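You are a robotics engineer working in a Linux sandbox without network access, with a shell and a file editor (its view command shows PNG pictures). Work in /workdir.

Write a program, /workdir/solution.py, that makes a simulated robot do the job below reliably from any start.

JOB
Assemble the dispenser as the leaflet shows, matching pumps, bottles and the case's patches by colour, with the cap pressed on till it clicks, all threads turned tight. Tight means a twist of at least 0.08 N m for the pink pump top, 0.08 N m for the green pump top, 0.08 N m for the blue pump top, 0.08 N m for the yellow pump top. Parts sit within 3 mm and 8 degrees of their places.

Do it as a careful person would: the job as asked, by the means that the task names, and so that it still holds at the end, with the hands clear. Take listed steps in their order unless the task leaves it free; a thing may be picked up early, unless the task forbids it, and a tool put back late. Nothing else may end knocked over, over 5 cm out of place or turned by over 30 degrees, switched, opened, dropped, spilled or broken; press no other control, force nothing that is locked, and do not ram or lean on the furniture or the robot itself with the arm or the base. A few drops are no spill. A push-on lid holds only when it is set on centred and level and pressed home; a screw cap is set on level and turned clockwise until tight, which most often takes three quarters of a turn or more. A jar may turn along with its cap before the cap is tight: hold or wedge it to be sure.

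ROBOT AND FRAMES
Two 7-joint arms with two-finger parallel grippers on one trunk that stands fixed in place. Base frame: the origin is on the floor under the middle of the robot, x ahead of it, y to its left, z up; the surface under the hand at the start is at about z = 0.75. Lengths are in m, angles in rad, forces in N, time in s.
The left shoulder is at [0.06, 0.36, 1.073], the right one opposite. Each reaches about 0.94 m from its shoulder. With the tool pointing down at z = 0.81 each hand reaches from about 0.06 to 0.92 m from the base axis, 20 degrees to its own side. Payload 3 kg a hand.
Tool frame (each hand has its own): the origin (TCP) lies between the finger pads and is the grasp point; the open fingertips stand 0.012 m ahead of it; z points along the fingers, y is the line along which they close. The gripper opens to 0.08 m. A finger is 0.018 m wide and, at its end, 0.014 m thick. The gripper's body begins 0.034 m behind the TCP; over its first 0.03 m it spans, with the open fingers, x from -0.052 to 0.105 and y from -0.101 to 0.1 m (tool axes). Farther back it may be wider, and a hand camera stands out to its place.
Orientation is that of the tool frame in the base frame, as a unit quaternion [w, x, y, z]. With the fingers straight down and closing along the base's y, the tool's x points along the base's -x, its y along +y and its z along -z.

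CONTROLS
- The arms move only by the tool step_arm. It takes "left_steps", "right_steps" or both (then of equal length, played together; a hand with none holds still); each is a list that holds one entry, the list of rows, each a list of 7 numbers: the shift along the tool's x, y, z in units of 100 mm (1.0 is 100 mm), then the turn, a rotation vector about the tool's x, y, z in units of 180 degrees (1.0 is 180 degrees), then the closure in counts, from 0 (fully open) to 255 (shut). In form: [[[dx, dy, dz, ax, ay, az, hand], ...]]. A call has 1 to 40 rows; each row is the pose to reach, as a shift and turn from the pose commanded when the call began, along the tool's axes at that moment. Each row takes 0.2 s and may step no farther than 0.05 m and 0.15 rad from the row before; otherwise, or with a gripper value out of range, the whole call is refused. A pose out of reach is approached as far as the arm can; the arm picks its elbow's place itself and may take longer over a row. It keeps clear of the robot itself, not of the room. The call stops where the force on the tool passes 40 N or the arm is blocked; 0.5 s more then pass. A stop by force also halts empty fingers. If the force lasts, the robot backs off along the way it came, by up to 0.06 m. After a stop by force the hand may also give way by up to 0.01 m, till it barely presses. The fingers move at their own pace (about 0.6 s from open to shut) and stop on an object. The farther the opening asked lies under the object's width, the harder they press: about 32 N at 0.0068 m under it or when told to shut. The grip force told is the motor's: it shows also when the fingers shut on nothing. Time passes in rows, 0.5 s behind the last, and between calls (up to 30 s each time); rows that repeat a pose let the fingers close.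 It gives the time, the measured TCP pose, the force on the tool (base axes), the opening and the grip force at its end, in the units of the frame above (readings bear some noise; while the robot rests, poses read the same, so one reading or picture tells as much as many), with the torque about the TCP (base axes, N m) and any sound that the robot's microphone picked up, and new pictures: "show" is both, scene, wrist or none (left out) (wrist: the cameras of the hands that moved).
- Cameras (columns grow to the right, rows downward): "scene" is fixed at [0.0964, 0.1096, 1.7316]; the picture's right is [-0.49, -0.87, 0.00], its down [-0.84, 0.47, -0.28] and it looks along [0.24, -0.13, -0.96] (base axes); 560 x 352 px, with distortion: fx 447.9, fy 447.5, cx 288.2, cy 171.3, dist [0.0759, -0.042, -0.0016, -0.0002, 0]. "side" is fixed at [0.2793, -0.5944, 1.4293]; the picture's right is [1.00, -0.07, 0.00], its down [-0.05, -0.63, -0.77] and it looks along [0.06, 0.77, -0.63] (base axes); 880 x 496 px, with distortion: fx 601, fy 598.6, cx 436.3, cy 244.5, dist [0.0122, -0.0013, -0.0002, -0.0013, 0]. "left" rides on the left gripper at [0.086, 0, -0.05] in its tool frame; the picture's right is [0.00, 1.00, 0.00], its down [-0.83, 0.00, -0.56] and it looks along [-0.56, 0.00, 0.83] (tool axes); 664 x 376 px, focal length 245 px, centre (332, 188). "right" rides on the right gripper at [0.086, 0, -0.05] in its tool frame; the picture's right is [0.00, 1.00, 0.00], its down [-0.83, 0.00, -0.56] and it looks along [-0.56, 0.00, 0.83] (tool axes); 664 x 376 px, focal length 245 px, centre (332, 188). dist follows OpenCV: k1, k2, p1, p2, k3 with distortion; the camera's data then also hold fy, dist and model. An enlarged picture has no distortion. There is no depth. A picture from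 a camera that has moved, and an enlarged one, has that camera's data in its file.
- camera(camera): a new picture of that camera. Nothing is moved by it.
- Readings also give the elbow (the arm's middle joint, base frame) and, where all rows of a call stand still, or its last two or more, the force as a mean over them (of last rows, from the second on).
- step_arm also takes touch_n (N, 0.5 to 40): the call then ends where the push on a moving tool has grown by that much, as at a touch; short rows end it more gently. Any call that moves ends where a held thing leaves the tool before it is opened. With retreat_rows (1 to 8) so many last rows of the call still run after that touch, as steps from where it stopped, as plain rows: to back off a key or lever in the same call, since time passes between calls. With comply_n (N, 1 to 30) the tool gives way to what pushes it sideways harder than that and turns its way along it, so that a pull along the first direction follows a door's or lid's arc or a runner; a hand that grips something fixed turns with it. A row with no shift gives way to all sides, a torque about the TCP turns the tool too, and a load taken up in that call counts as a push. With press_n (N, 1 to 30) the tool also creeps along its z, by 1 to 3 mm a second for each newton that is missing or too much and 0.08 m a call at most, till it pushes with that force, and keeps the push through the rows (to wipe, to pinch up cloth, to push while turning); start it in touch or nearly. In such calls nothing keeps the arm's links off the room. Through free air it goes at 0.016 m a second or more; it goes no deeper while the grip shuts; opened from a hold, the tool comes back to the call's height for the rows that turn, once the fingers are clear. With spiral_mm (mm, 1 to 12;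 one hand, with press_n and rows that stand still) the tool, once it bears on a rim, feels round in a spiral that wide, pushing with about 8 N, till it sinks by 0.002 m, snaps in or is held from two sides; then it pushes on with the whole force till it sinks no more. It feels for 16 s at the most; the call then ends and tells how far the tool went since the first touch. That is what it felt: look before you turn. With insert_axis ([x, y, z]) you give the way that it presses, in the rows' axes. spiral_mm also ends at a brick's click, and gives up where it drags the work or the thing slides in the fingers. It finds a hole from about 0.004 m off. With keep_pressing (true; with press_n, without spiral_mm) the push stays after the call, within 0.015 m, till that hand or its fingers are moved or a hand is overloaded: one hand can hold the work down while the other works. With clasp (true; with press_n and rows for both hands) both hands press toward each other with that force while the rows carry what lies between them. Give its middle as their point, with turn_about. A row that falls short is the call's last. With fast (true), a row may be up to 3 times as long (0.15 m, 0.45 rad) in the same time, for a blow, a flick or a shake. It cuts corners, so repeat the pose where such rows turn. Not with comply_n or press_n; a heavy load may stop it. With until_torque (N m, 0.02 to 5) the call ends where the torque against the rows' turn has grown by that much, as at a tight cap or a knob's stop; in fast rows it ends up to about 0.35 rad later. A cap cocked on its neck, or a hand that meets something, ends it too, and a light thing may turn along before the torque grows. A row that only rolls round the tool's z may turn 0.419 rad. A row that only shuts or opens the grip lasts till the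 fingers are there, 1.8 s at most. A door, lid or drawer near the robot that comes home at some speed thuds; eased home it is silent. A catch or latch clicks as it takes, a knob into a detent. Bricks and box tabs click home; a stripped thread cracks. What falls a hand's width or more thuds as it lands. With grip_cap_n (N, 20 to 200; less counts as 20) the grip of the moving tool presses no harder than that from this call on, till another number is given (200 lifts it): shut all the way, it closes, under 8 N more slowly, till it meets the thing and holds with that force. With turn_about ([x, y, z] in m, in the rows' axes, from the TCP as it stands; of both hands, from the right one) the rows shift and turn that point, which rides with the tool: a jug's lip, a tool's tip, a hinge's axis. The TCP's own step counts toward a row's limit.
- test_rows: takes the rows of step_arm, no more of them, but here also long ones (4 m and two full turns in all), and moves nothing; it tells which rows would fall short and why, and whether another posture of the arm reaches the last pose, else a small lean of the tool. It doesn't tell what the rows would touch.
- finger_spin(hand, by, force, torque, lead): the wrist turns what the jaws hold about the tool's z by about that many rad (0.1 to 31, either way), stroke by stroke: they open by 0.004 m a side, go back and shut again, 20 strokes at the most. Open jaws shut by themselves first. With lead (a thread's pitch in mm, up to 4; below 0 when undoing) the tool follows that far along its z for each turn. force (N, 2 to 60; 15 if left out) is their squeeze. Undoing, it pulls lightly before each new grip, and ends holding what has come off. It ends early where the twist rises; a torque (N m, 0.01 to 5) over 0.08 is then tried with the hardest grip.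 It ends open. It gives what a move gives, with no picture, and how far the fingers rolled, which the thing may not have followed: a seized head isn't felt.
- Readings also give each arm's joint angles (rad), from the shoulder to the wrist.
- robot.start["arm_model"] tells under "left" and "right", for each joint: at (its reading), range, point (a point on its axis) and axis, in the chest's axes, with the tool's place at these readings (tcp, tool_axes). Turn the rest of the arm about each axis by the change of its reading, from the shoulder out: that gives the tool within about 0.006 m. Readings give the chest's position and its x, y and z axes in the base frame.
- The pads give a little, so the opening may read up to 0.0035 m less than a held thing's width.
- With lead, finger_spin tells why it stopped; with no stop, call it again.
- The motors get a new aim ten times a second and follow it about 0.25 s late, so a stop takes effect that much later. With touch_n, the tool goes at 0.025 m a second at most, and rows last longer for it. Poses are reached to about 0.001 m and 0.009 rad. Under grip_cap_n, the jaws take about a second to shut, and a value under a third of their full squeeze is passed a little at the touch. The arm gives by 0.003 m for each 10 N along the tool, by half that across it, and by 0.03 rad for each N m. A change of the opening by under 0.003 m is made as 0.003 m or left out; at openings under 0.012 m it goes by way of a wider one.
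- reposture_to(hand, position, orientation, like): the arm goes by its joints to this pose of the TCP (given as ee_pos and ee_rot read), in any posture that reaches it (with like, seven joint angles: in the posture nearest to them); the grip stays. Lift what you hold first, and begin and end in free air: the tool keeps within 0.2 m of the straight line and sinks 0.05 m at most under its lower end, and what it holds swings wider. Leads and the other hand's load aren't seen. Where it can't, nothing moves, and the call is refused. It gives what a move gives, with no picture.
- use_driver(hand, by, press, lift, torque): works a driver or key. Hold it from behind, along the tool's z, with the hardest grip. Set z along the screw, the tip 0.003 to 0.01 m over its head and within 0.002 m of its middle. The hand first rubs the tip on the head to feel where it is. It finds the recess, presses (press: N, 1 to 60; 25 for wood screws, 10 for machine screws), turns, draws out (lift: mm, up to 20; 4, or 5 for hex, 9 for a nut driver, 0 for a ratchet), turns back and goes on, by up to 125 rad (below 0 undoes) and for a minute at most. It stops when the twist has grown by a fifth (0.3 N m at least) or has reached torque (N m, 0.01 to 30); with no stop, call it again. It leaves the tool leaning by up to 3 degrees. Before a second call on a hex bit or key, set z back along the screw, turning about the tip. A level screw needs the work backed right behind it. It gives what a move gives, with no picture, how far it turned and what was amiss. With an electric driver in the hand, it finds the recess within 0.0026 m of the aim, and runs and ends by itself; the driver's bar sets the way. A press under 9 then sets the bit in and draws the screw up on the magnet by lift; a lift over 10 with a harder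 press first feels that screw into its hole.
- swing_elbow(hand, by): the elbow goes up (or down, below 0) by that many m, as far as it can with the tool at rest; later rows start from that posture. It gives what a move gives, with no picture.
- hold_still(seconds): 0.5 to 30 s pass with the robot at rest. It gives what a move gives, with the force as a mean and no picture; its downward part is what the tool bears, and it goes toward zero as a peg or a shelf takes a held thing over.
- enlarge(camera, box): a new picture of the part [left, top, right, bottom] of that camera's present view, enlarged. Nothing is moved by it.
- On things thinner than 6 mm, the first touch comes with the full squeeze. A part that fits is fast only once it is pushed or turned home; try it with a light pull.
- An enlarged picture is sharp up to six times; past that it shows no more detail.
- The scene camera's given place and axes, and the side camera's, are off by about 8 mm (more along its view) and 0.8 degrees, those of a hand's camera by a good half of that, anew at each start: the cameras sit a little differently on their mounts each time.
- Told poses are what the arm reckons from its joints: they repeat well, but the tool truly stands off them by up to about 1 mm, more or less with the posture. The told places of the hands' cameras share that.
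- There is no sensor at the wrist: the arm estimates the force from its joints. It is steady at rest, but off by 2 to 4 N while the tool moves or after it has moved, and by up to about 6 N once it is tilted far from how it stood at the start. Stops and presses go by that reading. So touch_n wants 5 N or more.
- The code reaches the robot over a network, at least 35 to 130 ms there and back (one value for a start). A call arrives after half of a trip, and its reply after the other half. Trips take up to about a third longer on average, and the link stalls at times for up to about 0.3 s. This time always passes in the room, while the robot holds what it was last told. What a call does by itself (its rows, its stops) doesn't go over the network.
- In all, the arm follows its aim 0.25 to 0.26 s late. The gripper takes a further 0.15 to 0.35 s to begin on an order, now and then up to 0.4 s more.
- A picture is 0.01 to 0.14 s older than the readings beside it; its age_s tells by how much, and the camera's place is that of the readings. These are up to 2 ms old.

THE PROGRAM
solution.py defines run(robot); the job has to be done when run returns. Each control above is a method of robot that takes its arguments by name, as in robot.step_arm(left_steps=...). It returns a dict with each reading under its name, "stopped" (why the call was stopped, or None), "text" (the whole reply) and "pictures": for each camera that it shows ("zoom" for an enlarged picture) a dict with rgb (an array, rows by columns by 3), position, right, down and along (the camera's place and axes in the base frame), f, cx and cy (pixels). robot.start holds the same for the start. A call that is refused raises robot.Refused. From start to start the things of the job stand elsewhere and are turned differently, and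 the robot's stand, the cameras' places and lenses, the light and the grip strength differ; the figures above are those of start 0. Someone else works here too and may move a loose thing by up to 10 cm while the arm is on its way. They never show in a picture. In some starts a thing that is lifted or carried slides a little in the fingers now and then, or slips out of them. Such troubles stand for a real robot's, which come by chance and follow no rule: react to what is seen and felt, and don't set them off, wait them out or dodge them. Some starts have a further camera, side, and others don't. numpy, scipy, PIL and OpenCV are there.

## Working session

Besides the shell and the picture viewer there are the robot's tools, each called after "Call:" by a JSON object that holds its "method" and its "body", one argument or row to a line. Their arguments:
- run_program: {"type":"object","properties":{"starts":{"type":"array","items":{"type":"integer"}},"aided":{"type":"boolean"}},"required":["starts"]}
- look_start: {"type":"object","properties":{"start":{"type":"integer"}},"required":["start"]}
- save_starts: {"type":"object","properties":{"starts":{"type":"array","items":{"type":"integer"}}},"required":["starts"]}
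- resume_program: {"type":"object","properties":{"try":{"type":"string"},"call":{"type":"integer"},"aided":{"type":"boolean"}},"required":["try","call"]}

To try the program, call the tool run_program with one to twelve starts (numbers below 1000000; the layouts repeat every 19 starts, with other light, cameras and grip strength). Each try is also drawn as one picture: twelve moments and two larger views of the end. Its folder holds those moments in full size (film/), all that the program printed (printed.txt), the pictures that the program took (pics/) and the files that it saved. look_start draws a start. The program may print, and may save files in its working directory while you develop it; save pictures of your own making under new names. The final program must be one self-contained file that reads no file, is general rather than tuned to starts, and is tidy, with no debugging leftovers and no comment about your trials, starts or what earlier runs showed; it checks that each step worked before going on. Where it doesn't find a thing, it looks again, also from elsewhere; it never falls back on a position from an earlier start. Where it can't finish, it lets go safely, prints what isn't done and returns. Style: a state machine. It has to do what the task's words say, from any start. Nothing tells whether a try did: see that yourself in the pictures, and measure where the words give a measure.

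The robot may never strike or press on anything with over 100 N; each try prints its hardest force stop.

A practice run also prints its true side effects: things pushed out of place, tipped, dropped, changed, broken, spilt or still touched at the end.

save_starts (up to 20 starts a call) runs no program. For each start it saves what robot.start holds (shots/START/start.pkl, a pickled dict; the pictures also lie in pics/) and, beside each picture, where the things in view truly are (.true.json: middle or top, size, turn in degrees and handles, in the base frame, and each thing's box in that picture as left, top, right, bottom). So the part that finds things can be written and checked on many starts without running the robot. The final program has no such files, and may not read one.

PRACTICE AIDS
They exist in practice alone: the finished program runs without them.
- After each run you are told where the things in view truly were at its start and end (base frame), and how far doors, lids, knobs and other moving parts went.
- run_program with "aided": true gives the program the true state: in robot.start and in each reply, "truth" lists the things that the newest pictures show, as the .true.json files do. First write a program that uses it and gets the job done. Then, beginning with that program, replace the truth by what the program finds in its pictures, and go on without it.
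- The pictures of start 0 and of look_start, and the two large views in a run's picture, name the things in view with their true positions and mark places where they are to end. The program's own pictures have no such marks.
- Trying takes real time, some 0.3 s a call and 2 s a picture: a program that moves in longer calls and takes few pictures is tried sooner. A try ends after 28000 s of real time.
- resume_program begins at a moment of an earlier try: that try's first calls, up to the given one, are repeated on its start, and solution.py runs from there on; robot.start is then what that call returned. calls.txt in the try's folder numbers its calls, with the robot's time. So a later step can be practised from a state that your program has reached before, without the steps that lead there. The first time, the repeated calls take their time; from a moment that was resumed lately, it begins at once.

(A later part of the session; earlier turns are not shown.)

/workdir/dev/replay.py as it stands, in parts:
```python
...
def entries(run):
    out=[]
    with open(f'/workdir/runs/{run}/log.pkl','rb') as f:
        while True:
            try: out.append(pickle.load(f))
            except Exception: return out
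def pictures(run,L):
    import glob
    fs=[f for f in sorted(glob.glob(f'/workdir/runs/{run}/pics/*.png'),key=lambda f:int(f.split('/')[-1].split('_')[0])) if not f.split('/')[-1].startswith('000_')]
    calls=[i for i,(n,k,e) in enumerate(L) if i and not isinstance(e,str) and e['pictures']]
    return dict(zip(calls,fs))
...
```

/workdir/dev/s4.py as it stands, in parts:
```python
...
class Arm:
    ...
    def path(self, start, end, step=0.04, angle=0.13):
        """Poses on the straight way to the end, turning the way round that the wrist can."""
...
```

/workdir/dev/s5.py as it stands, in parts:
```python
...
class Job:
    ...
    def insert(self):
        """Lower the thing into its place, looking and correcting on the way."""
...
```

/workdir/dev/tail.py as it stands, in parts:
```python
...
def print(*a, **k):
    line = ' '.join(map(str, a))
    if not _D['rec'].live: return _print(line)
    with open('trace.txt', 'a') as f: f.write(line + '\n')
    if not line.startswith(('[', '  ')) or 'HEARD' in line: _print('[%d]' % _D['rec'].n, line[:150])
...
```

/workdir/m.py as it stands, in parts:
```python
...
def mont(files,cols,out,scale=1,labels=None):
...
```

```bash
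cd /workdir; cat dev/s5.py
```

```text
# ----------------------------------------------------------------------------- the job

class Job:
    """The state machine.  Each state is a method that returns the next state, or None at the end.

    prepare -> survey -> decide, and from decide, step by step:
        approach -> grip -> carry -> insert [-> press] -> release -> check -> decide
        approach -> drag -> decide
        approach -> screw -> decide
        change_arms or unwind -> decide
        finish
    A setback in any state leads to recover -> survey.  A load that won't go in goes by
    put_back to where it came from.  When a step has failed too often, the job ends in give_up."""

    PATIENCE = 7                    # setbacks for one step
    MOST_MOVES = 12                 # moves for one step
    MOST_SETBACKS, MOST_STATES = 20, 400        # for the whole job
    HOVER = 0.07
    CRUISE = TABLE + 0.125          # the hand and its load cross the table above this height
    TIGHT_TWIST = 0.15
    # where the camera looks, along the board (m), and the tool's yaw and pitch (degrees)
    VIEWPOINTS = [(0.03, 0, 20), (-0.05, 45, 5), (-0.15, 0, -15), (-0.29, 0, 15), (-0.11, -55, 15), (0.0, -100, 0)]
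    # what is added to the aim, in turn, when a thing catches on the rim of its place
    NUDGES = np.array([(0, 0), (0, 0), (1, 0), (-1, 0), (0, 1), (0, -1), (2, 0), (-2, 0)]) * 1.1 * MM

    def __init__(self, robot):
        self.refused = robot.Refused
        self.arm, self.spare = Arm(robot, "left"), Arm(robot, "right")
        self.table = Table()
        self.step = "look over the table"
        self.thing = self.grasp = self.goal = None
        self.action = None              # the state that follows the approach
        self.way_back = None            # the goal that is the place where the load came from
        self.seat = None                # the load's place in the hand, as last known for sure
        self.fumbles = 0                # setbacks since the load was taken
        self.balked = set()             # steps and arms for which no plan was within reach
        self.screwed, self.clicked, self.unwound = Counter(), False, False
        self.setbacks, self.moves, self.surveys = Counter(), Counter(), 0

    def run(self):
        state = self.prepare
        for count in itertools.count():
            if count == self.MOST_STATES or sum(self.setbacks.values()) >= self.MOST_SETBACKS:
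                state = self.give_up
            try:
                state = state()
            except (Setback, self.refused) as setback:
                print(f"Setback ({self.step}): {setback}")
                self.setbacks[self.step] += 1
                state = self.recover if self.load or not self.exhausted else self.give_up
            if state is None:
                return

    # -- what is known

    @property
    def load(self):
        return self.thing if self.thing is not None and self.thing.held else None

    @property
    def capping(self):
        return self.thing is self.table.cap and self.goal.host is self.table.case

    @property
    def exhausted(self):
        return self.setbacks[self.step] >= self.PATIENCE or self.moves[self.step] >= self.MOST_MOVES

    def in_case(self, colour):
        return self.table.bottles[colour].host is self.table.case

    def undone(self):
        steps = []
        for colour in COLOURS:
            if colour not in self.table.tight:
                steps.append(f"the {colour} pump is not screwed tight")
            if not self.in_case(colour):
                steps.append(f"the {colour} bottle is not in the case")
        return steps + ([] if self.clicked else ["the cap is not pressed on"])

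    # -- states that look and think

    def prepare(self):
        """Both hands rise, and the spare one goes out of the way."""
        self.arm.go(self.arm.pose.shifted(Z * 0.1))
        self.spare.go(self.spare.pose.shifted(Z * 0.1), self.spare.rest)
        return self.survey

    def survey(self):
        """Look over the table from several places, other ones each time, and find everything."""
        arm, table = self.arm, self.table
        wander = np.random.default_rng(self.surveys).uniform(-1, 1, 4) * min(self.surveys, 2)
        self.surveys += 1
        views = []
        if table.board.pose is None:
            for x, y in ((0.36, 0.15), (0.55, 0.05)):
                arm.go(Pose([x + 0.04 * wander[0], y + 0.1 * wander[1], 1.18], pointing_down(0, 15 * DEG)))
                views.append(self.overview())
            table.find(table.board, views)
            if table.board.pose is None:
                raise Setback("the board is not to be seen")
        for along, yaw, pitch in self.VIEWPOINTS:
            point = table.board.pose.pos + [0.02 + 0.02 * wander[0], along + 0.03 * wander[1], 0.04]
            pose = arm.viewpoint(point, yaw + 12 * wander[2], pitch + 4 * wander[3], self.survey_height())
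            if arm.strain(pose) < np.inf:
                arm.go(pose, tolerance=np.inf)
                views += [self.overview(), self.overview(0.5)]
        if not arm.lens.calibrated:
            points = calibrate(arm.lens, views)
            table.leaflet = table.leaflet or Leaflet.among(points, views)
            table.update(views)
            arm.lens.error = arm.lens.error.shifted(Z @ CAMERA.rot * table.height_error(views))
        table.update(views)
        if not arm.lens.calibrated:
            raise Setback("the pictures are too poor to measure by")
        if table.board.pose is None:
            raise Setback("the board is not to be seen")
        return self.decide

    def decide(self):
        """Choose the next step, and how to do it."""
        table = self.table
        if not self.undone():
            return self.finish
        if self.load:
            state = self.plan(self.load) if self.fumbles < 2 and not self.exhausted else None
            return state or (self.put_back if self.fumbles < 4 else self.let_go)
        if self.exhausted:
            return self.give_up
        if self.arm.wound_up and not self.unwound:
            return self.unwind
        self.unwound = False
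        for colour, bottle in table.bottles.items():
            if colour not in table.tight and bottle.pose is not None and bottle.stands and not table.in_socket(bottle):
                state = self.plan(bottle)
                if state:
                    return state
        colour = next((colour for colour in COLOURS if not self.in_case(colour)), None)
        if colour is None:
            state = self.plan(table.cap)
        elif colour in table.tight or not table.in_socket(table.bottles[colour]):
            state = self.plan(table.bottles[colour])
        elif colour in table.pumps:
            state = self.plan(table.pumps[colour])
        else:
            state = self.plan_screwing(table.bottles[colour])
        if state is None:
            raise Setback(f"there is no way to get at the {self.thing.name}")
        return state

    def unwind(self):
        self.unwound = True
        self.rise(self.arm.ready.pos[2])
        self.arm.unwind()
        return self.decide

    def change_arms(self):
        self.moves[self.step] += 1
        self.rise()
        self.arm.go(self.arm.rest)
        self.arm, self.spare = self.spare, self.arm
        self.arm.go(self.arm.ready)
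        return self.decide if self.arm.lens.calibrated else self.survey

    # -- planning

    def plan(self, thing):
        """Choose arm, grasp and goal for moving the thing on.  Returns the state to begin with, or None."""
        table = self.table
        for_case = thing is table.cap or table.is_dispenser(thing)
        self.step, self.thing = f"move the {thing.name}" + " to the case" * for_case, thing
        for needed in [thing] + [table.home(thing)[0]] * (for_case or table.is_pump(thing)):
            if needed.pose is None:
                raise Setback(f"the {needed.name} is not to be seen")
        planner = Planner(table, thing)
        for arm in [self.arm] if thing.held else sorted((self.arm, self.spare), key=lambda arm: arm.name):
            for grasps, goals in self.ways(thing, planner, arm):
                if thing.held:
                    grasps = [self.grasp._replace(tool=thing.place.inverse())]
                choices = planner.choices(arm, grasps, goals)
                if arm is not self.arm:
                    if choices and (self.step, arm.name) not in self.balked:
                        return self.change_arms
                    continue
                skip = max(0, self.setbacks[self.step] - 1)
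                for _, self.grasp, self.goal in choices[skip:] + choices[:skip]:
                    ends = [self.tool_at(self.goal.looks[0]), self.tool_at(0)]
                    if not thing.held:
                        ends = [self.grasp_pose(self.HOVER), self.grasp_pose(0), self.grasp_pose(0.11)] + ends
                    if arm.reaches(*ends):
                        self.moves[self.step] += 1
                        self.action = self.grip if self.grasp.width else self.drag
                        return self.carry if thing.held else self.approach
            if arm is self.arm:
                self.balked.add((self.step, arm.name))
        return None

    def plan_screwing(self, bottle):
        """Choose a grasp on the pump's collar from which the hand has room to turn."""
        self.step, self.thing, self.action = f"screw the {bottle.colour} pump tight", bottle, self.screw
        planner = Planner(self.table, bottle)

        def cost(arm, yaw):
            return sum(planner.cost(arm, bottle.pose @ screwing_grasp(yaw + swing).tool, 0.032)
                       for swing in range(-90, 11, 20))

        for arm in (self.arm, self.spare):
            least, yaw = min((cost(arm, yaw), yaw) for yaw in range(0, 360, 15))
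            if least < np.inf:
                self.grasp = screwing_grasp(yaw)
                self.moves[self.step] += 1
                return self.approach if arm is self.arm else self.change_arms
        return None

    def ways(self, thing, planner, arm):
        """Lists of grasps and goals that bring the thing on, the most direct ones first."""
        table = self.table
        host, place = table.home(thing)
        if thing is table.cap:
            upright_grasps, hold = cap_grasps(), (50, 57.8, 80)
            goals = [Goal(upright(place, yaw), host, (70 * MM, 14 * MM), 4 * MM) for yaw in QUARTERS]
        elif table.is_pump(thing):
            upright_grasps, hold = collar_grasps(0), (10, 19, 36)
            front = (table.case.pose or host.pose).yaw - host.pose.yaw
            goals = [Goal(upright(place, yaw + THREAD_TURN), host, (84 * MM, 30 * MM), 9 * MM,
                          0.15 * abs(wrap(yaw - front))) for yaw in QUARTERS]
        elif table.is_dispenser(thing):
            upright_grasps, hold = collar_grasps(PUMP_TIGHT), (88, 19, 36)
            goals = [Goal(upright(place, yaw), host, (118 * MM, 62 * MM), 8 * MM, 4.0 * bool(yaw))
                     for yaw in QUARTERS]
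        else:
            bare = thing.colour in table.pumps
            upright_grasps = body_grasps((0, 20, 35, -20)) + neck_grasps() if bare else body_grasps([45])
            hold, goals = (66, 22.6, 38), self.socket_goals(planner, arm)
        if thing.stands and not thing.held:
            yield upright_grasps, goals
            return
        yield raising_grasps(*hold), goals
        spots = planner.relief.free_spots(0.06, thing.middle, 40)[::2]
        if not table.is_pump(thing):
            yield raising_grasps(*hold), [Goal(upright(spot, yaw), cost=np.linalg.norm(spot - thing.middle))
                                          for spot in spots for yaw in np.arange(0, 360, 30) * DEG]
        goals = []
        for spot, way in itertools.product(spots, np.arange(0, 360, 45) * DEG):
            rot = lying(way)
            place = Pose(spot + Z * thing.shape.points[:, 0].max() - rot @ thing.shape.middle, rot)
            cost = min(planner.cost(arm, place @ grasp.tool, grasp.opening) for grasp in raising_grasps(*hold))
            goals.append(Goal(place, cost=3 * cost))
        heights = [hold[0]] if hold[1] < 20 else [45, 25, 12, 66]
        yield shifting_grasps(heights, *hold[1:]), goals
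        if not thing.held:
            grasps = raising_grasps(*hold) + shifting_grasps(heights, *hold[1:])
            yield dragging_grasps(heights[:3], hold[1] * MM), self.drag_goals(thing, planner, arm, grasps)

    def drag_goals(self, thing, planner, arm, grasps):
        """Places to which a lying thing can slide freely, and where one of the grasps has room."""
        core = thing.pose.apply(block((-4, 4), (-8, 8), np.linspace(*thing.shape.middle[2] / MM + [-40, 40], 9)))
        goals = []
        for length, way in itertools.product((0.04, 0.07, 0.1), np.arange(0, 360, 15) * DEG):
            shift = turn(Z * way) @ X * length
            rubs = sum(planner.relief.blocked(core + shift * share) for share in np.arange(0.005, length, 0.005) / length)
            place = thing.pose.shifted(shift)
            cost = min(planner.cost(arm, place @ grasp.tool, grasp.opening) + grasp.cost for grasp in grasps)
            goals.append(Goal(place, cost=cost + 10 * rubs + 10 * length))
        return goals

    def socket_goals(self, planner, arm):
        """The free sockets.  Those over which the arm is at ease for screwing cost least."""
        board = self.table.board
        goals = []
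        for socket in SOCKETS:
            mouth = board.pose.apply(socket + block((-11, 0, 11), (-11, 0, 11), [19]))
            if planner.relief.lift(mouth, 0) < 0:
                cost = (min(arm.strain(Pose(mouth[4] + Z * 0.08, pointing_down())), 5)
                        + 3 * np.linalg.norm(mouth[4] - (self.table.rack.pose or board.pose).pos))
                goals += [Goal(upright(socket, yaw), board, (45 * MM, 18 * MM), 6 * MM, cost) for yaw in QUARTERS]
        return goals

    # -- states that move a thing

    def approach(self):
        """Bring the open hand over the thing, and see exactly where the thing is."""
        self.arm.asked_opening = self.grasp.opening
        self.travel(self.grasp_pose(self.HOVER))
        views = []
        for height in (self.HOVER, 0.03):
            self.arm.go(self.grasp_pose(height), step=0.02)
            views.append(self.arm.look(self.thing.points))
            if not self.table.confirm(self.thing, views):
                raise Setback(f"the {self.thing.name} is not where it was")
        return self.action

    def drag(self):
        """Slide a lying thing to where there is room to take it, with the fingertips on top of it."""
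        arm, thing = self.arm, self.thing
        arm.lower(self.grasp_pose(-5 * MM), 8 * MM)
        if abs(arm.pose.pos[2] - self.grasp_pose(0).pos[2]) > 4 * MM:
            raise Setback(f"the fingertips are not on the {thing.name}")
        shift = (self.goal.pose.pos - thing.pose.pos) * [1, 1, 0]
        arm.follow([arm.pose] * 3 + arm.path(arm.pose, arm.pose.shifted(shift), 5 * MM), press_n=7)
        thing.put(thing.pose.shifted(shift))
        arm.go(arm.pose.shifted(Z * 0.1), step=0.02)
        views = [arm.look(), arm.look(thing.points)]
        self.table.find(thing, views)
        return self.decide

    def grip(self):
        arm, thing = self.arm, self.thing
        self.descend()
        arm.open_to(0)
        if abs(arm.opening - self.grasp.width) > 3 * MM:
            raise Setback(f"the fingers missed the {thing.name}")
        place = arm.pose.inverse() @ thing.pose
        self.seat = place.shifted(-Y * place.apply(self.grasp.tool.pos[2] * Z)[1])
        if self.table.in_socket(thing):
            self.way_back = Goal(self.table.board.pose.inverse() @ thing.pose, self.table.board, (45 * MM, 18 * MM))
        else:
            self.way_back = Goal(thing.pose, looks=(84 * MM, 30 * MM) if self.table.is_pump(thing) else (20 * MM,))
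        self.fumbles = 0
        self.balked.clear()
        thing.put(self.seat, arm)
        thing.handled = True
        arm.heard.clear()
        return self.carry

    def carry(self):
        """Lift the thing, see how it sits in the fingers and take it to above its goal."""
        pose = self.arm.pose
        self.arm.go(pose.shifted(Z * max(0.02, self.clear_height([pose]) - pose.pos[2])), step=0.015)
        self.sight_load(self.arm.look(self.thing.points))
        self.travel(self.tool_at(self.goal.looks[0]))
        return self.insert

    def insert(self):
        """Lower the thing into its place, looking and correcting on the way."""
        arm, goal = self.arm, self.goal
        for nudge in self.NUDGES if len(goal.looks) > 1 else self.NUDGES[:1]:
            nudge = turn(Z * arm.yaw(arm.pose)) @ [*nudge, 0]
            for upper, lower in zip(goal.looks, goal.looks[1:]):
                self.aim(upper)
                if not arm.lower(self.tool_at(lower), 3 * MM):
                    raise Setback(f"the {self.thing.name} was stopped on its way down")
            self.aim(goal.looks[-1], nudge)
            arm.lower(self.tool_at(-4 * MM).shifted(nudge), 6.5 * MM)
            self.check_hold()
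            if self.thing.pose.pos[2] - goal.pose.pos[2] < goal.slack:
                return self.press if self.capping else self.release
            arm.go(self.tool_at(goal.looks[0]).shifted(nudge), step=0.012)
        raise Setback(f"the {self.thing.name} does not go into its place")

    def press(self):
        """Push the cap home."""
        for force in (18, 30):
            self.arm.feel(self.arm.pose.shifted(-Z * 16 * MM), force, MM)
            self.clicked = any("snap" in sound or "click" in sound for sound in self.arm.heard)
            if self.clicked:
                return self.release
        raise Setback("the cap does not click")

    def release(self):
        self.arm.open_to(release_opening(self.grasp))
        self.thing.put(self.goal.pose)
        self.arm.go(self.arm.pose.shifted(Z * self.HOVER), step=0.015)
        return self.check

    def check(self):
        """See that the thing has stayed where it was put."""
        if not self.table.confirm(self.thing, [self.arm.look(self.thing.points)], 2) and not self.clicked:
            raise Setback(f"the {self.thing.name} is not where it was put")
        self.table.note_arrivals()
        return self.decide

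    def screw(self):
        """Turn the pump on the bottle in the socket till it is tight."""
        arm, bottle = self.arm, self.thing
        self.descend()
        reply = arm.call("finger_spin", hand=arm.name, by=12, force=20, torque=self.TIGHT_TWIST,
                         lead=THREAD_PITCH / MM)
        self.screwed[bottle.colour] += abs(reply["fingers rolled"])
        if reply["stopped"] is None:
            share = min(self.screwed[bottle.colour] / THREAD_TURN, 1)
            bottle.shape = dispenser_shape(bottle.colour, PUMP_LOOSE + share * (PUMP_TIGHT - PUMP_LOOSE))
            arm.go(arm.pose.shifted(Z * self.HOVER), step=0.015)
            return self.decide
        if "twist" not in reply["stopped"]:
            raise Setback(f"the screwing was stopped: {reply['stopped']}")
        if self.screwed[bottle.colour] < 0.7 * THREAD_TURN:
            arm.call("finger_spin", hand=arm.name, by=-0.5 - self.screwed.pop(bottle.colour), force=30,
                     lead=-THREAD_PITCH / MM)
            raise Setback("the pump jammed early, and is turned back")
        arm.go(arm.pose.shifted(Z * 0.04), step=0.015)
        self.table.tight.add(bottle.colour)
        bottle.shape = dispenser_shape(bottle.colour, PUMP_TIGHT)
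        return self.decide

    # -- states that end a step or the job

    def recover(self):
        """Get clear of the things, keeping hold of a load."""
        self.fumbles += 1
        if self.load and not self.holds():
            self.load.put(None)
        if not self.load and self.grasp:
            self.arm.open_to(self.grasp.opening)
        self.rise(self.survey_height())
        return self.survey

    def put_back(self):
        """Take the load back to where it came from."""
        self.goal = self.way_back
        return self.carry

    def let_go(self):
        """Lower the load till it touches a free part of the table, and open the fingers."""
        arm, thing = self.arm, self.thing
        spots = Relief(self.table).free_spots(0.05, thing.middle, 30)
        low = np.array([*thing.middle[:2], thing.points[:, 2].min()])
        targets = [arm.pose.shifted(spot - low) for spot in spots]
        target = next((pose for pose in targets if arm.strain(pose) < np.inf), arm.pose.shifted(Z * (TABLE - low[2])))
        self.travel(target.shifted(Z * self.HOVER))
        arm.lower(target.shifted(-Z * 4 * MM), 8 * MM)
        arm.open_to(release_opening(self.grasp))
        thing.put(thing.pose)
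        return self.recover

    def give_up(self):
        try:
            if self.load and self.holds():
                self.let_go()
            self.rise()
        except (Setback, self.refused) as setback:
            print(f"The hand could not get clear: {setback}")
        print("Not done: " + "; ".join(self.undone()) + ".")

    def finish(self):
        self.arm.go(self.arm.pose.shifted(Z * 0.1))
        print("The dispenser is assembled.")

    # -- moves and looks that the states share

    def grasp_pose(self, height):
        """The tool's pose that high above the grasp."""
        pose = self.thing.pose
        return (pose @ self.grasp.tool).shifted((pose.axis if self.thing.stands else Z) * height)

    def tool_at(self, height):
        """The tool's pose that holds the thing that high above its goal."""
        tool = self.thing.place.inverse() if self.thing.held else self.grasp.tool
        return (self.goal.pose @ tool).shifted(Z * height)

    def survey_height(self):
        return 1.16 if self.load else 1.06

    def rise(self, height=1.16):
        """Go straight up, well over everything."""
        pose = self.arm.pose
        self.arm.go(pose.shifted(Z * max(0, height - pose.pos[2])), step=0.02, tolerance=np.inf)

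    def overview(self, share=1.0):
        """A picture of that share of the camera's field, with the load blanked."""
        return self.arm.look(share=share).blocked(self.load.pieces if self.load else [])

    def clear_height(self, poses, least=TABLE):
        """The height at which the tool passes these poses clear of everything, and above that level."""
        relief = Relief(self.table)
        points = finger_points(round(max(self.arm.opening, self.arm.asked_opening), 3))
        if self.load:
            points = np.vstack([points, self.load.place.apply(surface_points(self.load.shape.points, 0.01))])
        heights = []
        for pose in poses:
            everything = np.vstack([pose.apply(points), self.arm.bulk(pose)])
            heights.append(pose.pos[2] + max(relief.lift(everything), least - everything[:, 2].min()))
        return max(heights)

    def travel(self, target):
        """Go to the target: up, across and down."""
        start = self.arm.pose
        far = np.linalg.norm((target.pos - start.pos)[:2]) > 0.02
        height = self.clear_height([start] + self.arm.path(start, target, 0.01, 0.06), self.CRUISE if far else TABLE)
        up, over = (pose.shifted(Z * max(0, height - pose.pos[2])) for pose in (start, target))
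        self.arm.go(up, over)
        if over.pos[2] > target.pos[2]:
            self.arm.go(target, step=0.02)

    def descend(self):
        """Bring the open fingers down round the thing."""
        self.arm.go(self.grasp_pose(0.02), step=0.02)
        if not self.arm.lower(self.grasp_pose(0), 2 * MM):
            raise Setback("the hand was stopped on its way down")

    def holds(self):
        return abs(self.arm.opening - self.grasp.width) < 4 * MM

    def check_hold(self):
        if not self.holds():
            raise Setback(f"the {self.thing.name} has slipped out")

    def sight_load(self, view):
        """Measure how the thing sits in the fingers: about as it did, unless it has plainly slid."""
        self.check_hold()
        thing, tool = self.thing, self.arm.pose
        guess = tool @ self.seat
        across = unit(np.cross(tool.rot[:, 1], guess.axis))
        axes = np.c_[across, np.cross(guess.axis, across), guess.axis]
        roll = 0 if self.table.is_pump(thing) else 1.5 if self.grasp.width < 20 * MM else 0.5
        aside = 0.5 if thing is self.table.cap else 3      # the clear cap's inner edges would fake such a slide
        (near, near_quality), (far, far_quality) = (
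            fit(thing.shape, guess, [view], spread, self.table.opaque(), tool.pos, axes)
            for spread in ((0.5, 0.3, 0.3, 0.5, 0.8, roll), (aside, 0.5, 4, 0.7, 6, 3 * roll)))
        if far_quality > max(near_quality + 0.12, 0.5):
            self.seat = tool.inverse() @ far
            near = far
        thing.put(tool.inverse() @ near, self.arm)

    def aim(self, height, nudge=0):
        """Look at the load and its goal together, and bring the load right above the goal."""
        goal, thing = self.goal, self.thing
        view = self.arm.look(np.vstack([thing.points] + ([goal.mouth] if goal.host else [])))
        if not (self.capping and height < goal.looks[0]):       # there the case's edges would pass for the cap's
            self.sight_load(view)
        if goal.host is not None and self.table.in_sight(goal.host, view, [thing]):
            if not self.table.confirm(goal.host, [view], 2, [thing]):
                raise Setback(f"the {goal.host.name} is not where it was")
        self.arm.settle(self.tool_at(height).shifted(nudge), 0.5 * MM)


def run(robot):
    Job(robot).run()
```

```bash
cd /workdir; cat dev/s4.py
```

```text
# ---------------------------------------------------------------------------- the arms

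class Setback(Exception):
    """A step did not work out."""


class Arm:
    """One arm with its hand and camera."""

    OPEN = 0.08
    UPPER_ARM, FOREARM, FOREARM_DIP = 0.3266, 0.3928, 12.1 * DEG
    HAND_LENGTH, HAND_OFFSET = 0.207, 0.088         # from the wrist to the tool, along and across it
    ROLL_RANGE = 2.68                               # either way from the middle of the last joint's range

    def __init__(self, robot, name):
        self.robot, self.name, self.lens = robot, name, Lens()
        side = 1 if name == "left" else -1
        self.shoulder = np.array([0.06, 0.36 * side, 1.073])
        self.roll_middle = -45 * DEG * side
        self.rest = Pose([0.36, 0.36 * side, 1.42], pointing_down())
        self.ready = Pose([0.45, 0.15 * side, 1.18], pointing_down())
        self.reading, self.correction, self.asked_opening, self.heard = robot.start, Pose(), self.OPEN, []

    def call(self, control, **arguments):
        reply = getattr(self.robot, control)(**arguments)
        if self.name + "_ee_pos" in reply:
            self.reading = reply
        if reply.get("heard"):
            self.heard.append(str(reply["heard"]))
        return reply

    @property
    def told(self):
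        w, x, y, z = self.reading[self.name + "_ee_rot"]
        return Pose(self.reading[self.name + "_ee_pos"], Rotation.from_quat([x, y, z, w]).as_matrix())

    @property
    def pose(self):
        """The tool's pose, in agreement with the camera's place in the latest picture."""
        return self.told @ self.correction

    @property
    def opening(self):
        return self.reading[self.name + "_grip_width"]

    def yaw(self, pose):
        """The tool's yaw, counted on through the wrist's range."""
        middle = heading(pose.pos - self.shoulder) + self.roll_middle
        return middle + wrap(heading(pose.rot[:, 1]) - 90 * DEG - middle)

    def posture(self, pose):
        """With the elbow up and the tool at that pose: the wrist's place, and the angles
        by which the tool points off the forearm's line, inward and aside."""
        forearm = outward = unit((pose.pos - self.shoulder) * [1, 1, 0])
        for _ in range(4):
            offset = forearm + 0.7 * outward
            offset = unit(offset - (offset @ pose.axis) * pose.axis)
            wrist = pose.pos - self.HAND_LENGTH * pose.axis - self.HAND_OFFSET * offset
            out = wrist - self.shoulder
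            reach, outward = np.linalg.norm(out), unit(out * [1, 1, 0])
            cosine = (self.FOREARM ** 2 + reach ** 2 - self.UPPER_ARM ** 2) / (2 * self.FOREARM * reach)
            slope = np.arcsin(out[2] / reach) - np.arccos(np.clip(cosine, -1, 1)) - self.FOREARM_DIP
            forearm = outward * np.cos(slope) + Z * np.sin(slope)
        inward = wrap(slope - np.arctan2(pose.axis[2], pose.axis @ outward))
        return wrist, inward, np.arcsin(pose.axis[1] * outward[0] - pose.axis[0] * outward[1])

    def bulk(self, pose):
        """Points on the hand's body and under the wrist, with the tool at that pose."""
        return np.vstack([pose.apply(HAND_POINTS), self.posture(pose)[0] + block((-60, 0, 60), (-60, 0, 60), [-60])])

    def strain(self, pose):
        """A cost for how awkward the tool's pose is; infinite where it is out of reach."""
        if pose.axis[2] > -np.cos(54 * DEG) or abs(pose.rot[2, 1]) > 0.4:
            return np.inf
        wrist, inward, aside = self.posture(pose)
        reach, span = np.linalg.norm(wrist - self.shoulder), np.linalg.norm((wrist - self.shoulder)[:2])
        yaw = self.yaw(pose)
        roll = abs(yaw - heading(pose.pos - self.shoulder) - self.roll_middle)
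        if span < 0.21 or reach > 0.716 or inward < -0.6 or roll > self.ROLL_RANGE:
            return np.inf
        return (40 * max(0, reach - 0.67) + 25 * max(0, 0.28 - span) + 3 * max(0, 0.2 - inward)
                + 0.8 * abs(aside) + 0.1 * abs(yaw) + max(0, roll - 2.3))

    def path(self, start, end, step=0.04, angle=0.13):
        """Poses on the straight way to the end, turning the way round that the wrist can."""
        first, last = self.yaw(start), self.yaw(end)
        lean = turn(-Z * first) @ start.rot
        bend = turn_vector(turn(-Z * last) @ end.rot @ lean.T)
        count = np.ceil(max(np.linalg.norm(end.pos - start.pos) / step,
                            (abs(last - first) + np.linalg.norm(bend)) / angle, 1e-6))
        return [Pose(start.pos + (end.pos - start.pos) * t,
                     turn(Z * (first + (last - first) * t)) @ turn(bend * t) @ lean)
                for t in np.arange(1, count + 1) / count]

    def rows(self, poses):
        """The poses as rows; their turns count on past half a turn."""
        here, rows, last = self.pose.inverse(), [], np.zeros(3)
        for local in (here @ pose for pose in poses):
            short = turn_vector(local.rot)
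            last = min(short, short - 2 * np.pi * unit(short), key=lambda way: np.linalg.norm(way - last))
            rows.append([*map(float, local.pos * 10), *map(float, last / np.pi), self.closure])
        return rows

    def play(self, rows, **options):
        return self.call("step_arm", **{self.name + "_steps": [rows]}, **options)["stopped"]

    def follow(self, poses, **options):
        """Go through the poses, one row each, as far as the arm can.  Returns what stopped it, or None."""
        while poses:
            rows = list(itertools.takewhile(lambda row: np.linalg.norm(row[3:6]) < 0.9, self.rows(poses[:40])))
            if not rows or np.linalg.norm(rows[0][:3]) > 0.5 or np.linalg.norm(rows[0][3:6]) > 0.15 / np.pi:
                break
            stopped = self.play(rows, **options)
            if stopped:
                return stopped
            poses = poses[len(rows):]
        return None

    def go(self, *targets, step=0.04, tolerance=8 * MM):
        """Move in straight lines through free air, pausing at each target."""
        poses = []
        for start, end in zip((self.pose, *targets), targets):
            poses += self.path(start, end, step) + [end]
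        stopped = self.follow(poses)
        if stopped:
            raise Setback(f"the {self.name} arm was stopped: {stopped}")
        if np.linalg.norm(self.pose.apply(Z * 0.05) - targets[-1].apply(Z * 0.05)) > tolerance:
            raise Setback(f"the {self.name} arm fell short")

    def settle(self, target, tolerance):
        """Go to the target and correct what remains across the table, as far as the arm can."""
        self.go(target, step=0.02)
        for _ in range(3):
            miss = self.pose.pos - target.pos
            if np.linalg.norm(miss[:2]) < tolerance:
                break
            self.go(target.shifted(0.3 * miss))

    def feel(self, target, force=6, step=4 * MM):
        """Move slowly till the target or a touch."""
        return self.follow(self.path(self.pose, target, step), touch_n=force)

    def lower(self, target, slack):
        """Feel the way to the target; a first touch may be a false one.  Did it get that near?"""
        for force in (6, 8):
            self.feel(target, force)
            if self.pose.pos[2] - target.pos[2] < slack:
                return True
        return False

    def reaches(self, *targets):
        """Would the arm get through these poses, from where it is?"""
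        poses = []
        for start, end in zip((self.pose, *targets), targets):
            poses += self.path(start, end, 0.4, 0.8)
        reply = self.call("test_rows", **{self.name + "_steps": [self.rows(poses[:40])]})
        return not reply.get(self.name + " hand would fall short")

    @property
    def wound_up(self):
        """Has the upper arm drifted far round its own axis?"""
        return abs(self.reading[self.name + "_joint angles"][2]) > 1.1

    def unwind(self):
        """Go to the ready pose, in the posture that the arm had at first.  Begin high over everything."""
        x, y, z, w = map(float, Rotation.from_matrix(self.ready.rot).as_quat())
        stopped = self.call("reposture_to", hand=self.name, position=self.ready.pos.tolist(), orientation=[w, x, y, z],
                            like=self.robot.start[self.name + "_joint angles"])["stopped"]
        if stopped:
            raise Setback(f"the {self.name} arm was stopped: {stopped}")

    @property
    def closure(self):
        return int(np.clip(round(255 * (1 - self.asked_opening / self.OPEN)), 0, 255))

    def open_to(self, opening):
        self.asked_opening = opening
        self.play([[0, 0, 0, 0, 0, 0, self.closure]])

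    def look(self, points=None, share=1.0):
        """A picture of that share of the camera's field or, given points, of the part that shows them."""
        middle = PICTURE_SIZE / 2
        if points is not None:
            local = (self.pose @ CAMERA @ self.lens.error).inverse().apply(points)
            pixels = np.clip(local[:, :2] / np.maximum(local[:, 2:], MM) * FOCAL + middle, 0, PICTURE_SIZE)
            low, high = pixels.min(axis=0) - 10, pixels.max(axis=0) + 10
            middle, share = (low + high) / 2, max(((high - low) / PICTURE_SIZE).max(), 0.2)
        if share > 0.9:
            picture = self.call("camera", camera=self.name)["pictures"][self.name]
        else:
            half = PICTURE_SIZE / 2 * share
            middle = np.clip(middle, half, PICTURE_SIZE - half)
            box = [int(round(value)) for value in (*(middle - half), *(middle + half))]
            picture = self.call("enlarge", camera=self.name, box=box)["pictures"]["zoom"]
        view = View(picture, self.lens, self.opening)
        self.correction = self.told.inverse() @ view.tool
        return view

    @staticmethod
    def viewpoint(point, yaw, pitch, height):
        """The tool's pose, at that height, from which the camera looks straight at the point."""
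        rot = pointing_down(yaw * DEG, pitch * DEG)
        along, offset = rot @ CAMERA.axis, rot @ CAMERA.pos
        return Pose(point + along * (height + offset[2] - point[2]) / along[2] - offset, rot)


# ---------------------------------------------------------------------- grasps and goals

Grasp = namedtuple("Grasp", "cost tool width opening")      # tool: its pose in the thing's frame


def grasp_at(height, yaw, pitch, width, opening, cost=0.0, aside=0.0):
    """A grasp on the thing's axis, or that far aside of it toward the camera; in mm and degrees."""
    place = Z * height - turn(Z * yaw * DEG) @ X * aside
    return Grasp(cost + abs(pitch) / 30, Pose(place * MM, pointing_down(yaw * DEG, pitch * DEG)),
                 width * MM, opening * MM)


def release_opening(grasp):
    return min(round(grasp.width + 8 * MM, 3), Arm.OPEN)


def finger_reach(pitch):
    """How far the fingertips' corners reach under the grasp point, in mm."""
    return 11 * np.cos(pitch * DEG) + 9 * np.sin(abs(pitch) * DEG)


def collar_grasps(collar_height):
    """Grasps on the collar of an upright pump whose lower edge is at that height."""
    askew = {15: 0.6, 30: 0.3, 60: 0.3, 75: 0.6} if collar_height else {}      # a bottle's side would glare
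    return [grasp_at(collar_height / MM + 3.2 + finger_reach(pitch), yaw, pitch, 19, 36,
                     abs(aside) / 10 + askew.get(yaw % 90, 0) + max(0, pitch - 20) / 15, aside)
            for yaw in range(0, 360, 15) for pitch in (0, 15, 30, 45, 52, -15, -30, -38, -45)
            for aside in ((0, 5, -5) if collar_height and abs(pitch) < 20 else (0,))]


def body_grasps(pitches):
    return [grasp_at(68, yaw, pitch, 22.6, opening, cost) for yaw in range(0, 360, 90)
            for pitch in pitches for opening, cost in ((40, 0), (31, 0.3))]


def neck_grasps():
    return [grasp_at(92.5, yaw, 0, 14.4, 28, 1.0) for yaw in range(0, 360, 15)]


def screwing_grasp(yaw):
    return grasp_at(PUMP_LOOSE / MM + 14, yaw, 0, 19, 32)


def cap_grasps():
    return [grasp_at(54, yaw, pitch, 57.8, opening, cost + abs(pitch) / 8) for yaw in range(0, 360, 90)
            for pitch in (0, 12, -12) for opening, cost in ((80, 0), (70, 0.5))]


def raising_grasps(height, width, opening):
    """Slanting grasps on a lying thing, with which the hand can also hold it upright."""
    return [grasp_at(height, 0, -pitch, width, opening, aside=max(0, finger_reach(90 - pitch) + 3.5 - width / 2))
            for pitch in (40, 45, 49, 53)]


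def shifting_grasps(heights, width, opening):
    """Grasps from straight above on a lying thing."""
    return [grasp_at(height, yaw, pitch, width, opening, aside=side * max(0, 14.5 - width / 2))
            for height in heights for yaw, pitch, side in ((0, -90, 1), (180, 90, -1))]


def dragging_grasps(heights, thickness):
    """Shut fingertips set on top of a lying thing."""
    return [Grasp(0.0, Pose([-thickness / 2 - 11.5 * MM, 0, height * MM], lying(0).T @ pointing_down(yaw * DEG)), 0.0, 0.0)
            for height in heights for yaw in range(0, 360, 30)]


class Goal:
    """A place for a thing, in a host's frame or, with no host, in the base frame.

    looks: the heights above the place at which the hand stops to look and correct.
    slack: how far short of the place the thing may stop and still count as in."""

    def __init__(self, place, host=None, looks=(0.02,), slack=4 * MM, cost=0.0):
        self.place, self.host, self.looks, self.slack, self.cost = place, host, looks, slack, cost

    @property
    def pose(self):
        if self.host is None:
            return self.place
        pose = self.host.pose @ self.place
        return upright(pose.pos, pose.yaw)

    @property
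    def mouth(self):
        """Points round the part of the host that takes the thing."""
        points = self.host.points
        return points[np.linalg.norm((points - self.pose.pos)[:, :2], axis=1) < 0.075]


class Planner:
    """Chooses a grasp and a goal for a thing, such that the hand is clear and the arm at ease."""

    FINGER_COSTS = (np.inf, 1.5, 0.5, 0.1, 0)       # by the number of margins kept
    HAND_COSTS = (np.inf, np.inf, 2.5, 0.7, 0)

    def __init__(self, table, thing):
        self.thing, self.relief = thing, Relief(table, without=thing)

    def cost(self, arm, tool, opening):
        cost = arm.strain(tool)
        if cost < np.inf:
            cost += self.FINGER_COSTS[self.relief.level(tool.apply(finger_points(opening)))]
        if cost < np.inf:
            cost += self.HAND_COSTS[self.relief.level(arm.bulk(tool))]
        return cost

    def goal_cost(self, arm, grasp, goal):
        tool = goal.pose @ grasp.tool
        cost = goal.cost + self.cost(arm, tool, release_opening(grasp))
        if cost < np.inf and goal.host is not None:
            eye, mouth = tool.apply(CAMERA.pos) + Z * goal.looks[-1], goal.pose.pos + Z * goal.looks[-1]
            cost += 1.0 * (self.relief.lift(eye + (mouth - eye) * np.linspace(0, 0.8, 15)[:, None], 0) > 0)
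        return cost

    def choices(self, arm, grasps, goals):
        """The few best (cost, grasp, goal), the best first."""
        picks = [(grasp.cost + (0 if self.thing.held else self.cost(arm, self.thing.pose @ grasp.tool, grasp.opening)),
                  grasp) for grasp in grasps]
        pairs = [(cost + goal.cost + arm.strain(goal.pose @ grasp.tool), cost, grasp, goal)
                 for cost, grasp in picks if cost < np.inf for goal in goals]
        best = []
        for least, cost, grasp, goal in sorted(pairs, key=lambda pair: pair[0]):
            if least == np.inf or (len(best) == 8 and least > best[-1][0]):
                break
            cost += self.goal_cost(arm, grasp, goal)
            if cost < np.inf:
                best = sorted(best + [(cost, grasp, goal)], key=lambda choice: choice[0])[:8]
        return best
```

```bash
cd /workdir; ls runs/018_start32 runs/018_start32/film; sed -n 1,400p runs/018_start32/trace.txt | awk 'NR>=1' | grep -n -E "^ *1(5[0-9]|6[0-9]|7[0-5])|state|Setback" | tail -70 | cut -c1-260
```

```text
runs/018_start32:
calls.txt
film
film.png
log.pkl
pics
printed.txt
solution.py
trace.txt

runs/018_start32/film:
00_0s.png
01_19s.png
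02_61s.png
03_84s.png
04_103s.png
05_125s.png
06_188s.png
07_224s.png
08_292s.png
09_362s.png
10_444s.png
11_499s.png
146:Setback (move the blue bottle to the case): the blue bottle is not where it was put
160:Setback (move the blue bottle to the case): the blue bottle is not to be seen
174:Setback (move the blue bottle to the case): the blue bottle is not to be seen
188:Setback (move the blue bottle to the case): the blue bottle is not to be seen
202:Setback (move the blue bottle to the case): the blue bottle is not to be seen
216:Setback (move the blue bottle to the case): the blue bottle is not to be seen
230:Setback (move the blue bottle to the case): the blue bottle is not to be seen
```

```bash
cd /workdir; sed -n 118,150p runs/018_start32/trace.txt | cut -c1-240; sed -n 148,170p runs/018_start32/calls.txt | cut -c1-200; cat dev/replay.py
```

```text
    grasp [0.    0.    0.096] yaw 42 lean 0 w 0.019
    measure blue bottle q 0.91 moved [-3.  -2.   0.6] [0.4098 0.1859 0.7626] y-6 t1.1 ERR [-0.6 -1.5  1.1] yaw -1 tilt 0
    measure blue bottle q 0.88 moved [-0.2 -0.2  0.7] [0.4096 0.1856 0.7633] y-7 t0.9 ERR [-0.9 -1.9  1.8] yaw -2 tilt 0
[133 t=250 r=642] screw: screw the blue pump tight
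    feel False left [ 0.1  0.1 -0.5] [1.2, -1.3, -0.2]
    spin the twist at the wrist rose to the torque asked for 9.477 5 [0.4101 0.1869 0.8555]
[137 t=294 r=692] decide: screw the blue pump tight
[138 t=294 r=693] approach: move the blue bottle to the case
    grasp [0.     0.     0.0922] yaw -97 lean 1 w 0.019
    measure blue bottle q 0.86 moved [ 1.3  0.3 -1.3] [0.4109 0.1859 0.762 ] y-7 t0.0 ERR [-0.1 -1.1  0.5] yaw -1 tilt 0
    measure blue bottle q 0.84 moved [-0.1 -0.2  0. ] [0.4108 0.1857 0.762 ] y-7 t0.0 ERR [-0.2 -1.3  0.5] yaw -1 tilt 0
[143 t=298 r=698] grip: move the blue bottle to the case
    feel False left [0.1 0.1 0.4] [0.3, -2.1, 0.4]
[146 t=303 r=701] carry: move the blue bottle to the case
    goal [0.4383 0.0664 0.752 ] yaw -97 lean 0 w 0.0185
    load q 0.75 0.84 in hand [ 1.3  0.7 92.6] [0.4108 0.1877 0.7879] y-7 t0.9 ERR [0.5 0.1 0.4] yaw -1 tilt 0
[150 t=308 r=708] insert: move the blue bottle to the case
    load q 0.76 0.8 in hand [ 1.2  0.3 92.5] [0.4384 0.067  0.87  ] y-7 t0.3 ERR [-0.5  0.2  0.5] yaw -0 tilt 1
    measure case q 0.68 moved [-1.3  3.2  0. ] [0.4261 0.0838 0.75  ] y-8 t0.0 ERR [0.1 0.8 0. ] yaw 0 tilt 0
    settle miss [-0.3  0.3 -0. ]
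    feel False left [-0.1  0.3  0.3] [0.6, -1.5, 0.1]
    load q 0.55 0.59 in hand [ 0.2  0.3 92.5] [0.4366 0.0691 0.8142] y-8 t0.3 ERR [-0.3 -0.6  0.7] yaw -1 tilt 1
    measure case q 0.68 moved [-0.5 -0.2  0. ] [0.4256 0.0836 0.75  ] y-8 t0.0 ERR [-0.4  0.6  0. ] yaw -0 tilt 0
    settle miss [-0.1 -0.2 -0.1]
    feel True left [ 0.2 -0.1  5.4] [0.3, -0.8, -0.7]
[161 t=323 r=730] release: move the blue bottle to the case
[163 t=327 r=734] check: move the blue bottle to the case
    measure blue bottle q 0.24 moved [ 1.9 -0.8  1.3] [0.4383 0.0684 0.7533] y4 t7.2 ERR [  1.7  -2.3 -61.6] yaw 13 tilt 2
Setback (move the blue bottle to the case): the blue bottle is not where it was put
[164 t=327 r=735] recover: move the blue bottle to the case
[166 t=331 r=738] survey: move the blue bottle to the case
     board [0.3794 0.2712 0.75  ] y-6 t0.0 ERR [0.4 0.2 0. ] yaw 0 tilt 0
     rack [ 0.3961 -0.1032  0.75  ] y-12 t0.0 ERR [-0.9 -1.2  0. ] yaw -1 tilt 0
148 304.1 s enlarge
149 306.7 s step_arm
150 307.7 s step_arm
151 307.9 s enlarge
152 309.0 s step_arm
153 310.1 s step_arm
154 311.1 s step_arm
155 314.5 s step_arm
156 314.6 s enlarge
157 315.8 s step_arm
158 316.9 s step_arm
159 317.9 s step_arm
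160 318.9 s step_arm
161 323.1 s step_arm
162 324.8 s step_arm
163 326.7 s step_arm
164 326.8 s enlarge
165 328.1 s step_arm
166 330.6 s step_arm
167 334.6 s step_arm
168 334.8 s camera
169 334.9 s enlarge
170 337.6 s step_arm
"""python: R=Replay('014_start0'); R.run(until=110) -> R.fits (call, shape, guess, views, spread, others, result)"""
import sys,pickle,cv2,numpy as np,copy,io,contextlib
sys.path.insert(0,'/workdir'); from m import mont
class Stop(BaseException): pass
def entries(run):
    out=[]
    with open(f'/workdir/runs/{run}/log.pkl','rb') as f:
        while True:
            try: out.append(pickle.load(f))
            except Exception: return out
def pictures(run,L):
    import glob
    fs=[f for f in sorted(glob.glob(f'/workdir/runs/{run}/pics/*.png'),key=lambda f:int(f.split('/')[-1].split('_')[0])) if not f.split('/')[-1].startswith('000_')]
    calls=[i for i,(n,k,e) in enumerate(L) if i and not isinstance(e,str) and e['pictures']]
    return dict(zip(calls,fs))
class Robot:
    replay=True
    class Refused(Exception): pass
    def __init__(s,run,until): s.L=entries(run); s.P=pictures(run,s.L); s.start=s.L[0][2]; s.n=0; s.until=until
    def __getattr__(s,name):
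        if name.startswith('__'): raise AttributeError(name)
        def call(**kw):
            s.n+=1
            if s.n>s.until or s.n>=len(s.L): raise Stop()
            n,k,e=s.L[s.n]
            if {n,name}!={'camera','enlarge'} and n!=name: print('DIVERGED at',s.n,n,name,file=sys.stderr); raise Stop()
            if isinstance(e,str): raise s.Refused(e)
            e=dict(e)
            if e['pictures']:
                p=dict(list(e['pictures'].values())[0],rgb=cv2.imread(s.P[s.n])[...,::-1].copy()); e['pictures']={k:p for k in('left','right','zoom')}
            return e
        return call
def replay(run,until=10**6,src=None,quiet=True,hook=None):
    import types
    mod=types.ModuleType('sol'); sys.modules['sol']=mod; G=mod.__dict__
    exec(compile(open(src or f'/workdir/runs/{run}/solution.py').read(),'solution.py','exec'),G)
    fits=[]; rb=Robot(run,until)
    def h(shape,guess,views,spread,others,r,pivot=None,axes=None):
        if len(views)<=3:
            rec=G['_D']['rec']; oth=[]
            for o in others: t=G['Thing'](o.name,o.shape); t.put(o.pose); oth.append(t)
            name=[t.name for t in G['_D']['job'].table.all_things() if t.shape is shape]
            fits.append(dict(call=rb.n,name=name[0] if name else '?',shape=shape,guess=guess,views=list(views),spread=spread,others=oth,pose=r[0],q=r[1],truth=dict(rec.truth),pivot=pivot,axes=axes))
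    G['_D']['hook']=hook or h
    init=G['Job'].__init__
    def i2(job,r): init(job,r); G['_D']['job']=job
    G['Job'].__init__=i2
    with contextlib.redirect_stdout(io.StringIO() if quiet else sys.stdout):
        try: G['run'](rb)
        except Stop: pass
    return G,fits
def draw(G,view,items,others=(),crop=380,gain=1.4):
    im=np.clip(view.rgb[...,::-1]*gain,0,255).astype(np.uint8)
    P=[px for shape,pose in items for m,pts,px,n in G['visible_edges'](shape,pose,view,others)]
    P=np.vstack(P) if P else np.array([[332.,188]])
    c=(P.min(0)+P.max(0))/2; h=(P.max(0)-P.min(0)).max()/2*1.15+6; k=crop/2/h; o=c-h
    im=cv2.warpAffine(im,np.array([[k,0,-o[0]*k],[0,k,-o[1]*k]]),(crop,crop),flags=cv2.INTER_CUBIC)
    for p in ((P-o)*k).round().astype(int): cv2.circle(im,tuple(map(int,p)),1,(0,0,255),-1)
    return im
def sheet(G,fits,out='/workdir/v1.png',cols=4,crop=380):
    mont([draw(G,f['views'][-1],[(f['shape'],f['pose'])],f['others'],crop) for f in fits],cols,out,1,['%d %s q%.2f'%(f['call'],f['name'],f['q']) for f in fits])
```

```bash
cd /workdir; cat > t1.py <<'E'
import sys; sys.path.insert(0,'dev')
from replay import *
L=entries('018_start32'); P=pictures('018_start32',L)
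for i in range(143,168):
    n,k,e=L[i]
    if isinstance(e,str): print(i,n,e); continue
    rows=k.get('left_steps',[[[]]])[0]
    print(i,n,len(rows),rows[-1][-1:] ,{a:b for a,b in k.items() if 'steps' not in a},np.round(e['left_ee_pos'],4),e['left_grip_width'],e['left_gripper_force'],e['left_wrist_force'],e.get('stopped'),e.get('heard'))
print(L[162][2]['text'])
print(L[163][2]['text'])
ims=[cv2.imread(P[i]) for i in (140,142,148,151,156,164) if i in P]
print([i for i in P if 138<i<170])
mont(ims,2,'v1.png',1)
E
python3 t1.py; cat m.py
```

```text
import cv2,numpy as np,sys
def mont(files,cols,out,scale=1,labels=None):
    ims=[cv2.imread(f) if isinstance(f,str) else f for f in files]
    ims=[cv2.resize(i,None,fx=scale,fy=scale,interpolation=cv2.INTER_CUBIC if scale>1 else cv2.INTER_AREA) for i in ims]
    h=max(i.shape[0] for i in ims);w=max(i.shape[1] for i in ims)
    rows=(len(ims)+cols-1)//cols
    M=np.zeros((rows*h,cols*w,3),np.uint8)
    for k,i in enumerate(ims):
        r,c=divmod(k,cols);M[r*h:r*h+i.shape[0],c*w:c*w+i.shape[1]]=i
        cv2.putText(M,str(labels[k] if labels else k),(c*w+3,r*h+16),0,0.55,(0,255,255),2)
    cv2.imwrite(out,M)Traceback (most recent call last):
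  File "/workdir/t1.py", line 8, in <module>
    print(i,n,len(rows),rows[-1][-1:] ,{a:b for a,b in k.items() if 'steps' not in a},np.round(e['left_ee_pos'],4),e['left_grip_width'],e['left_gripper_force'],e['left_wrist_force'],e.get('stopped'),e.get('heard'))
                                                                                               ~^^^^^^^^^^^^^^^
KeyError: 'left_ee_pos'
```

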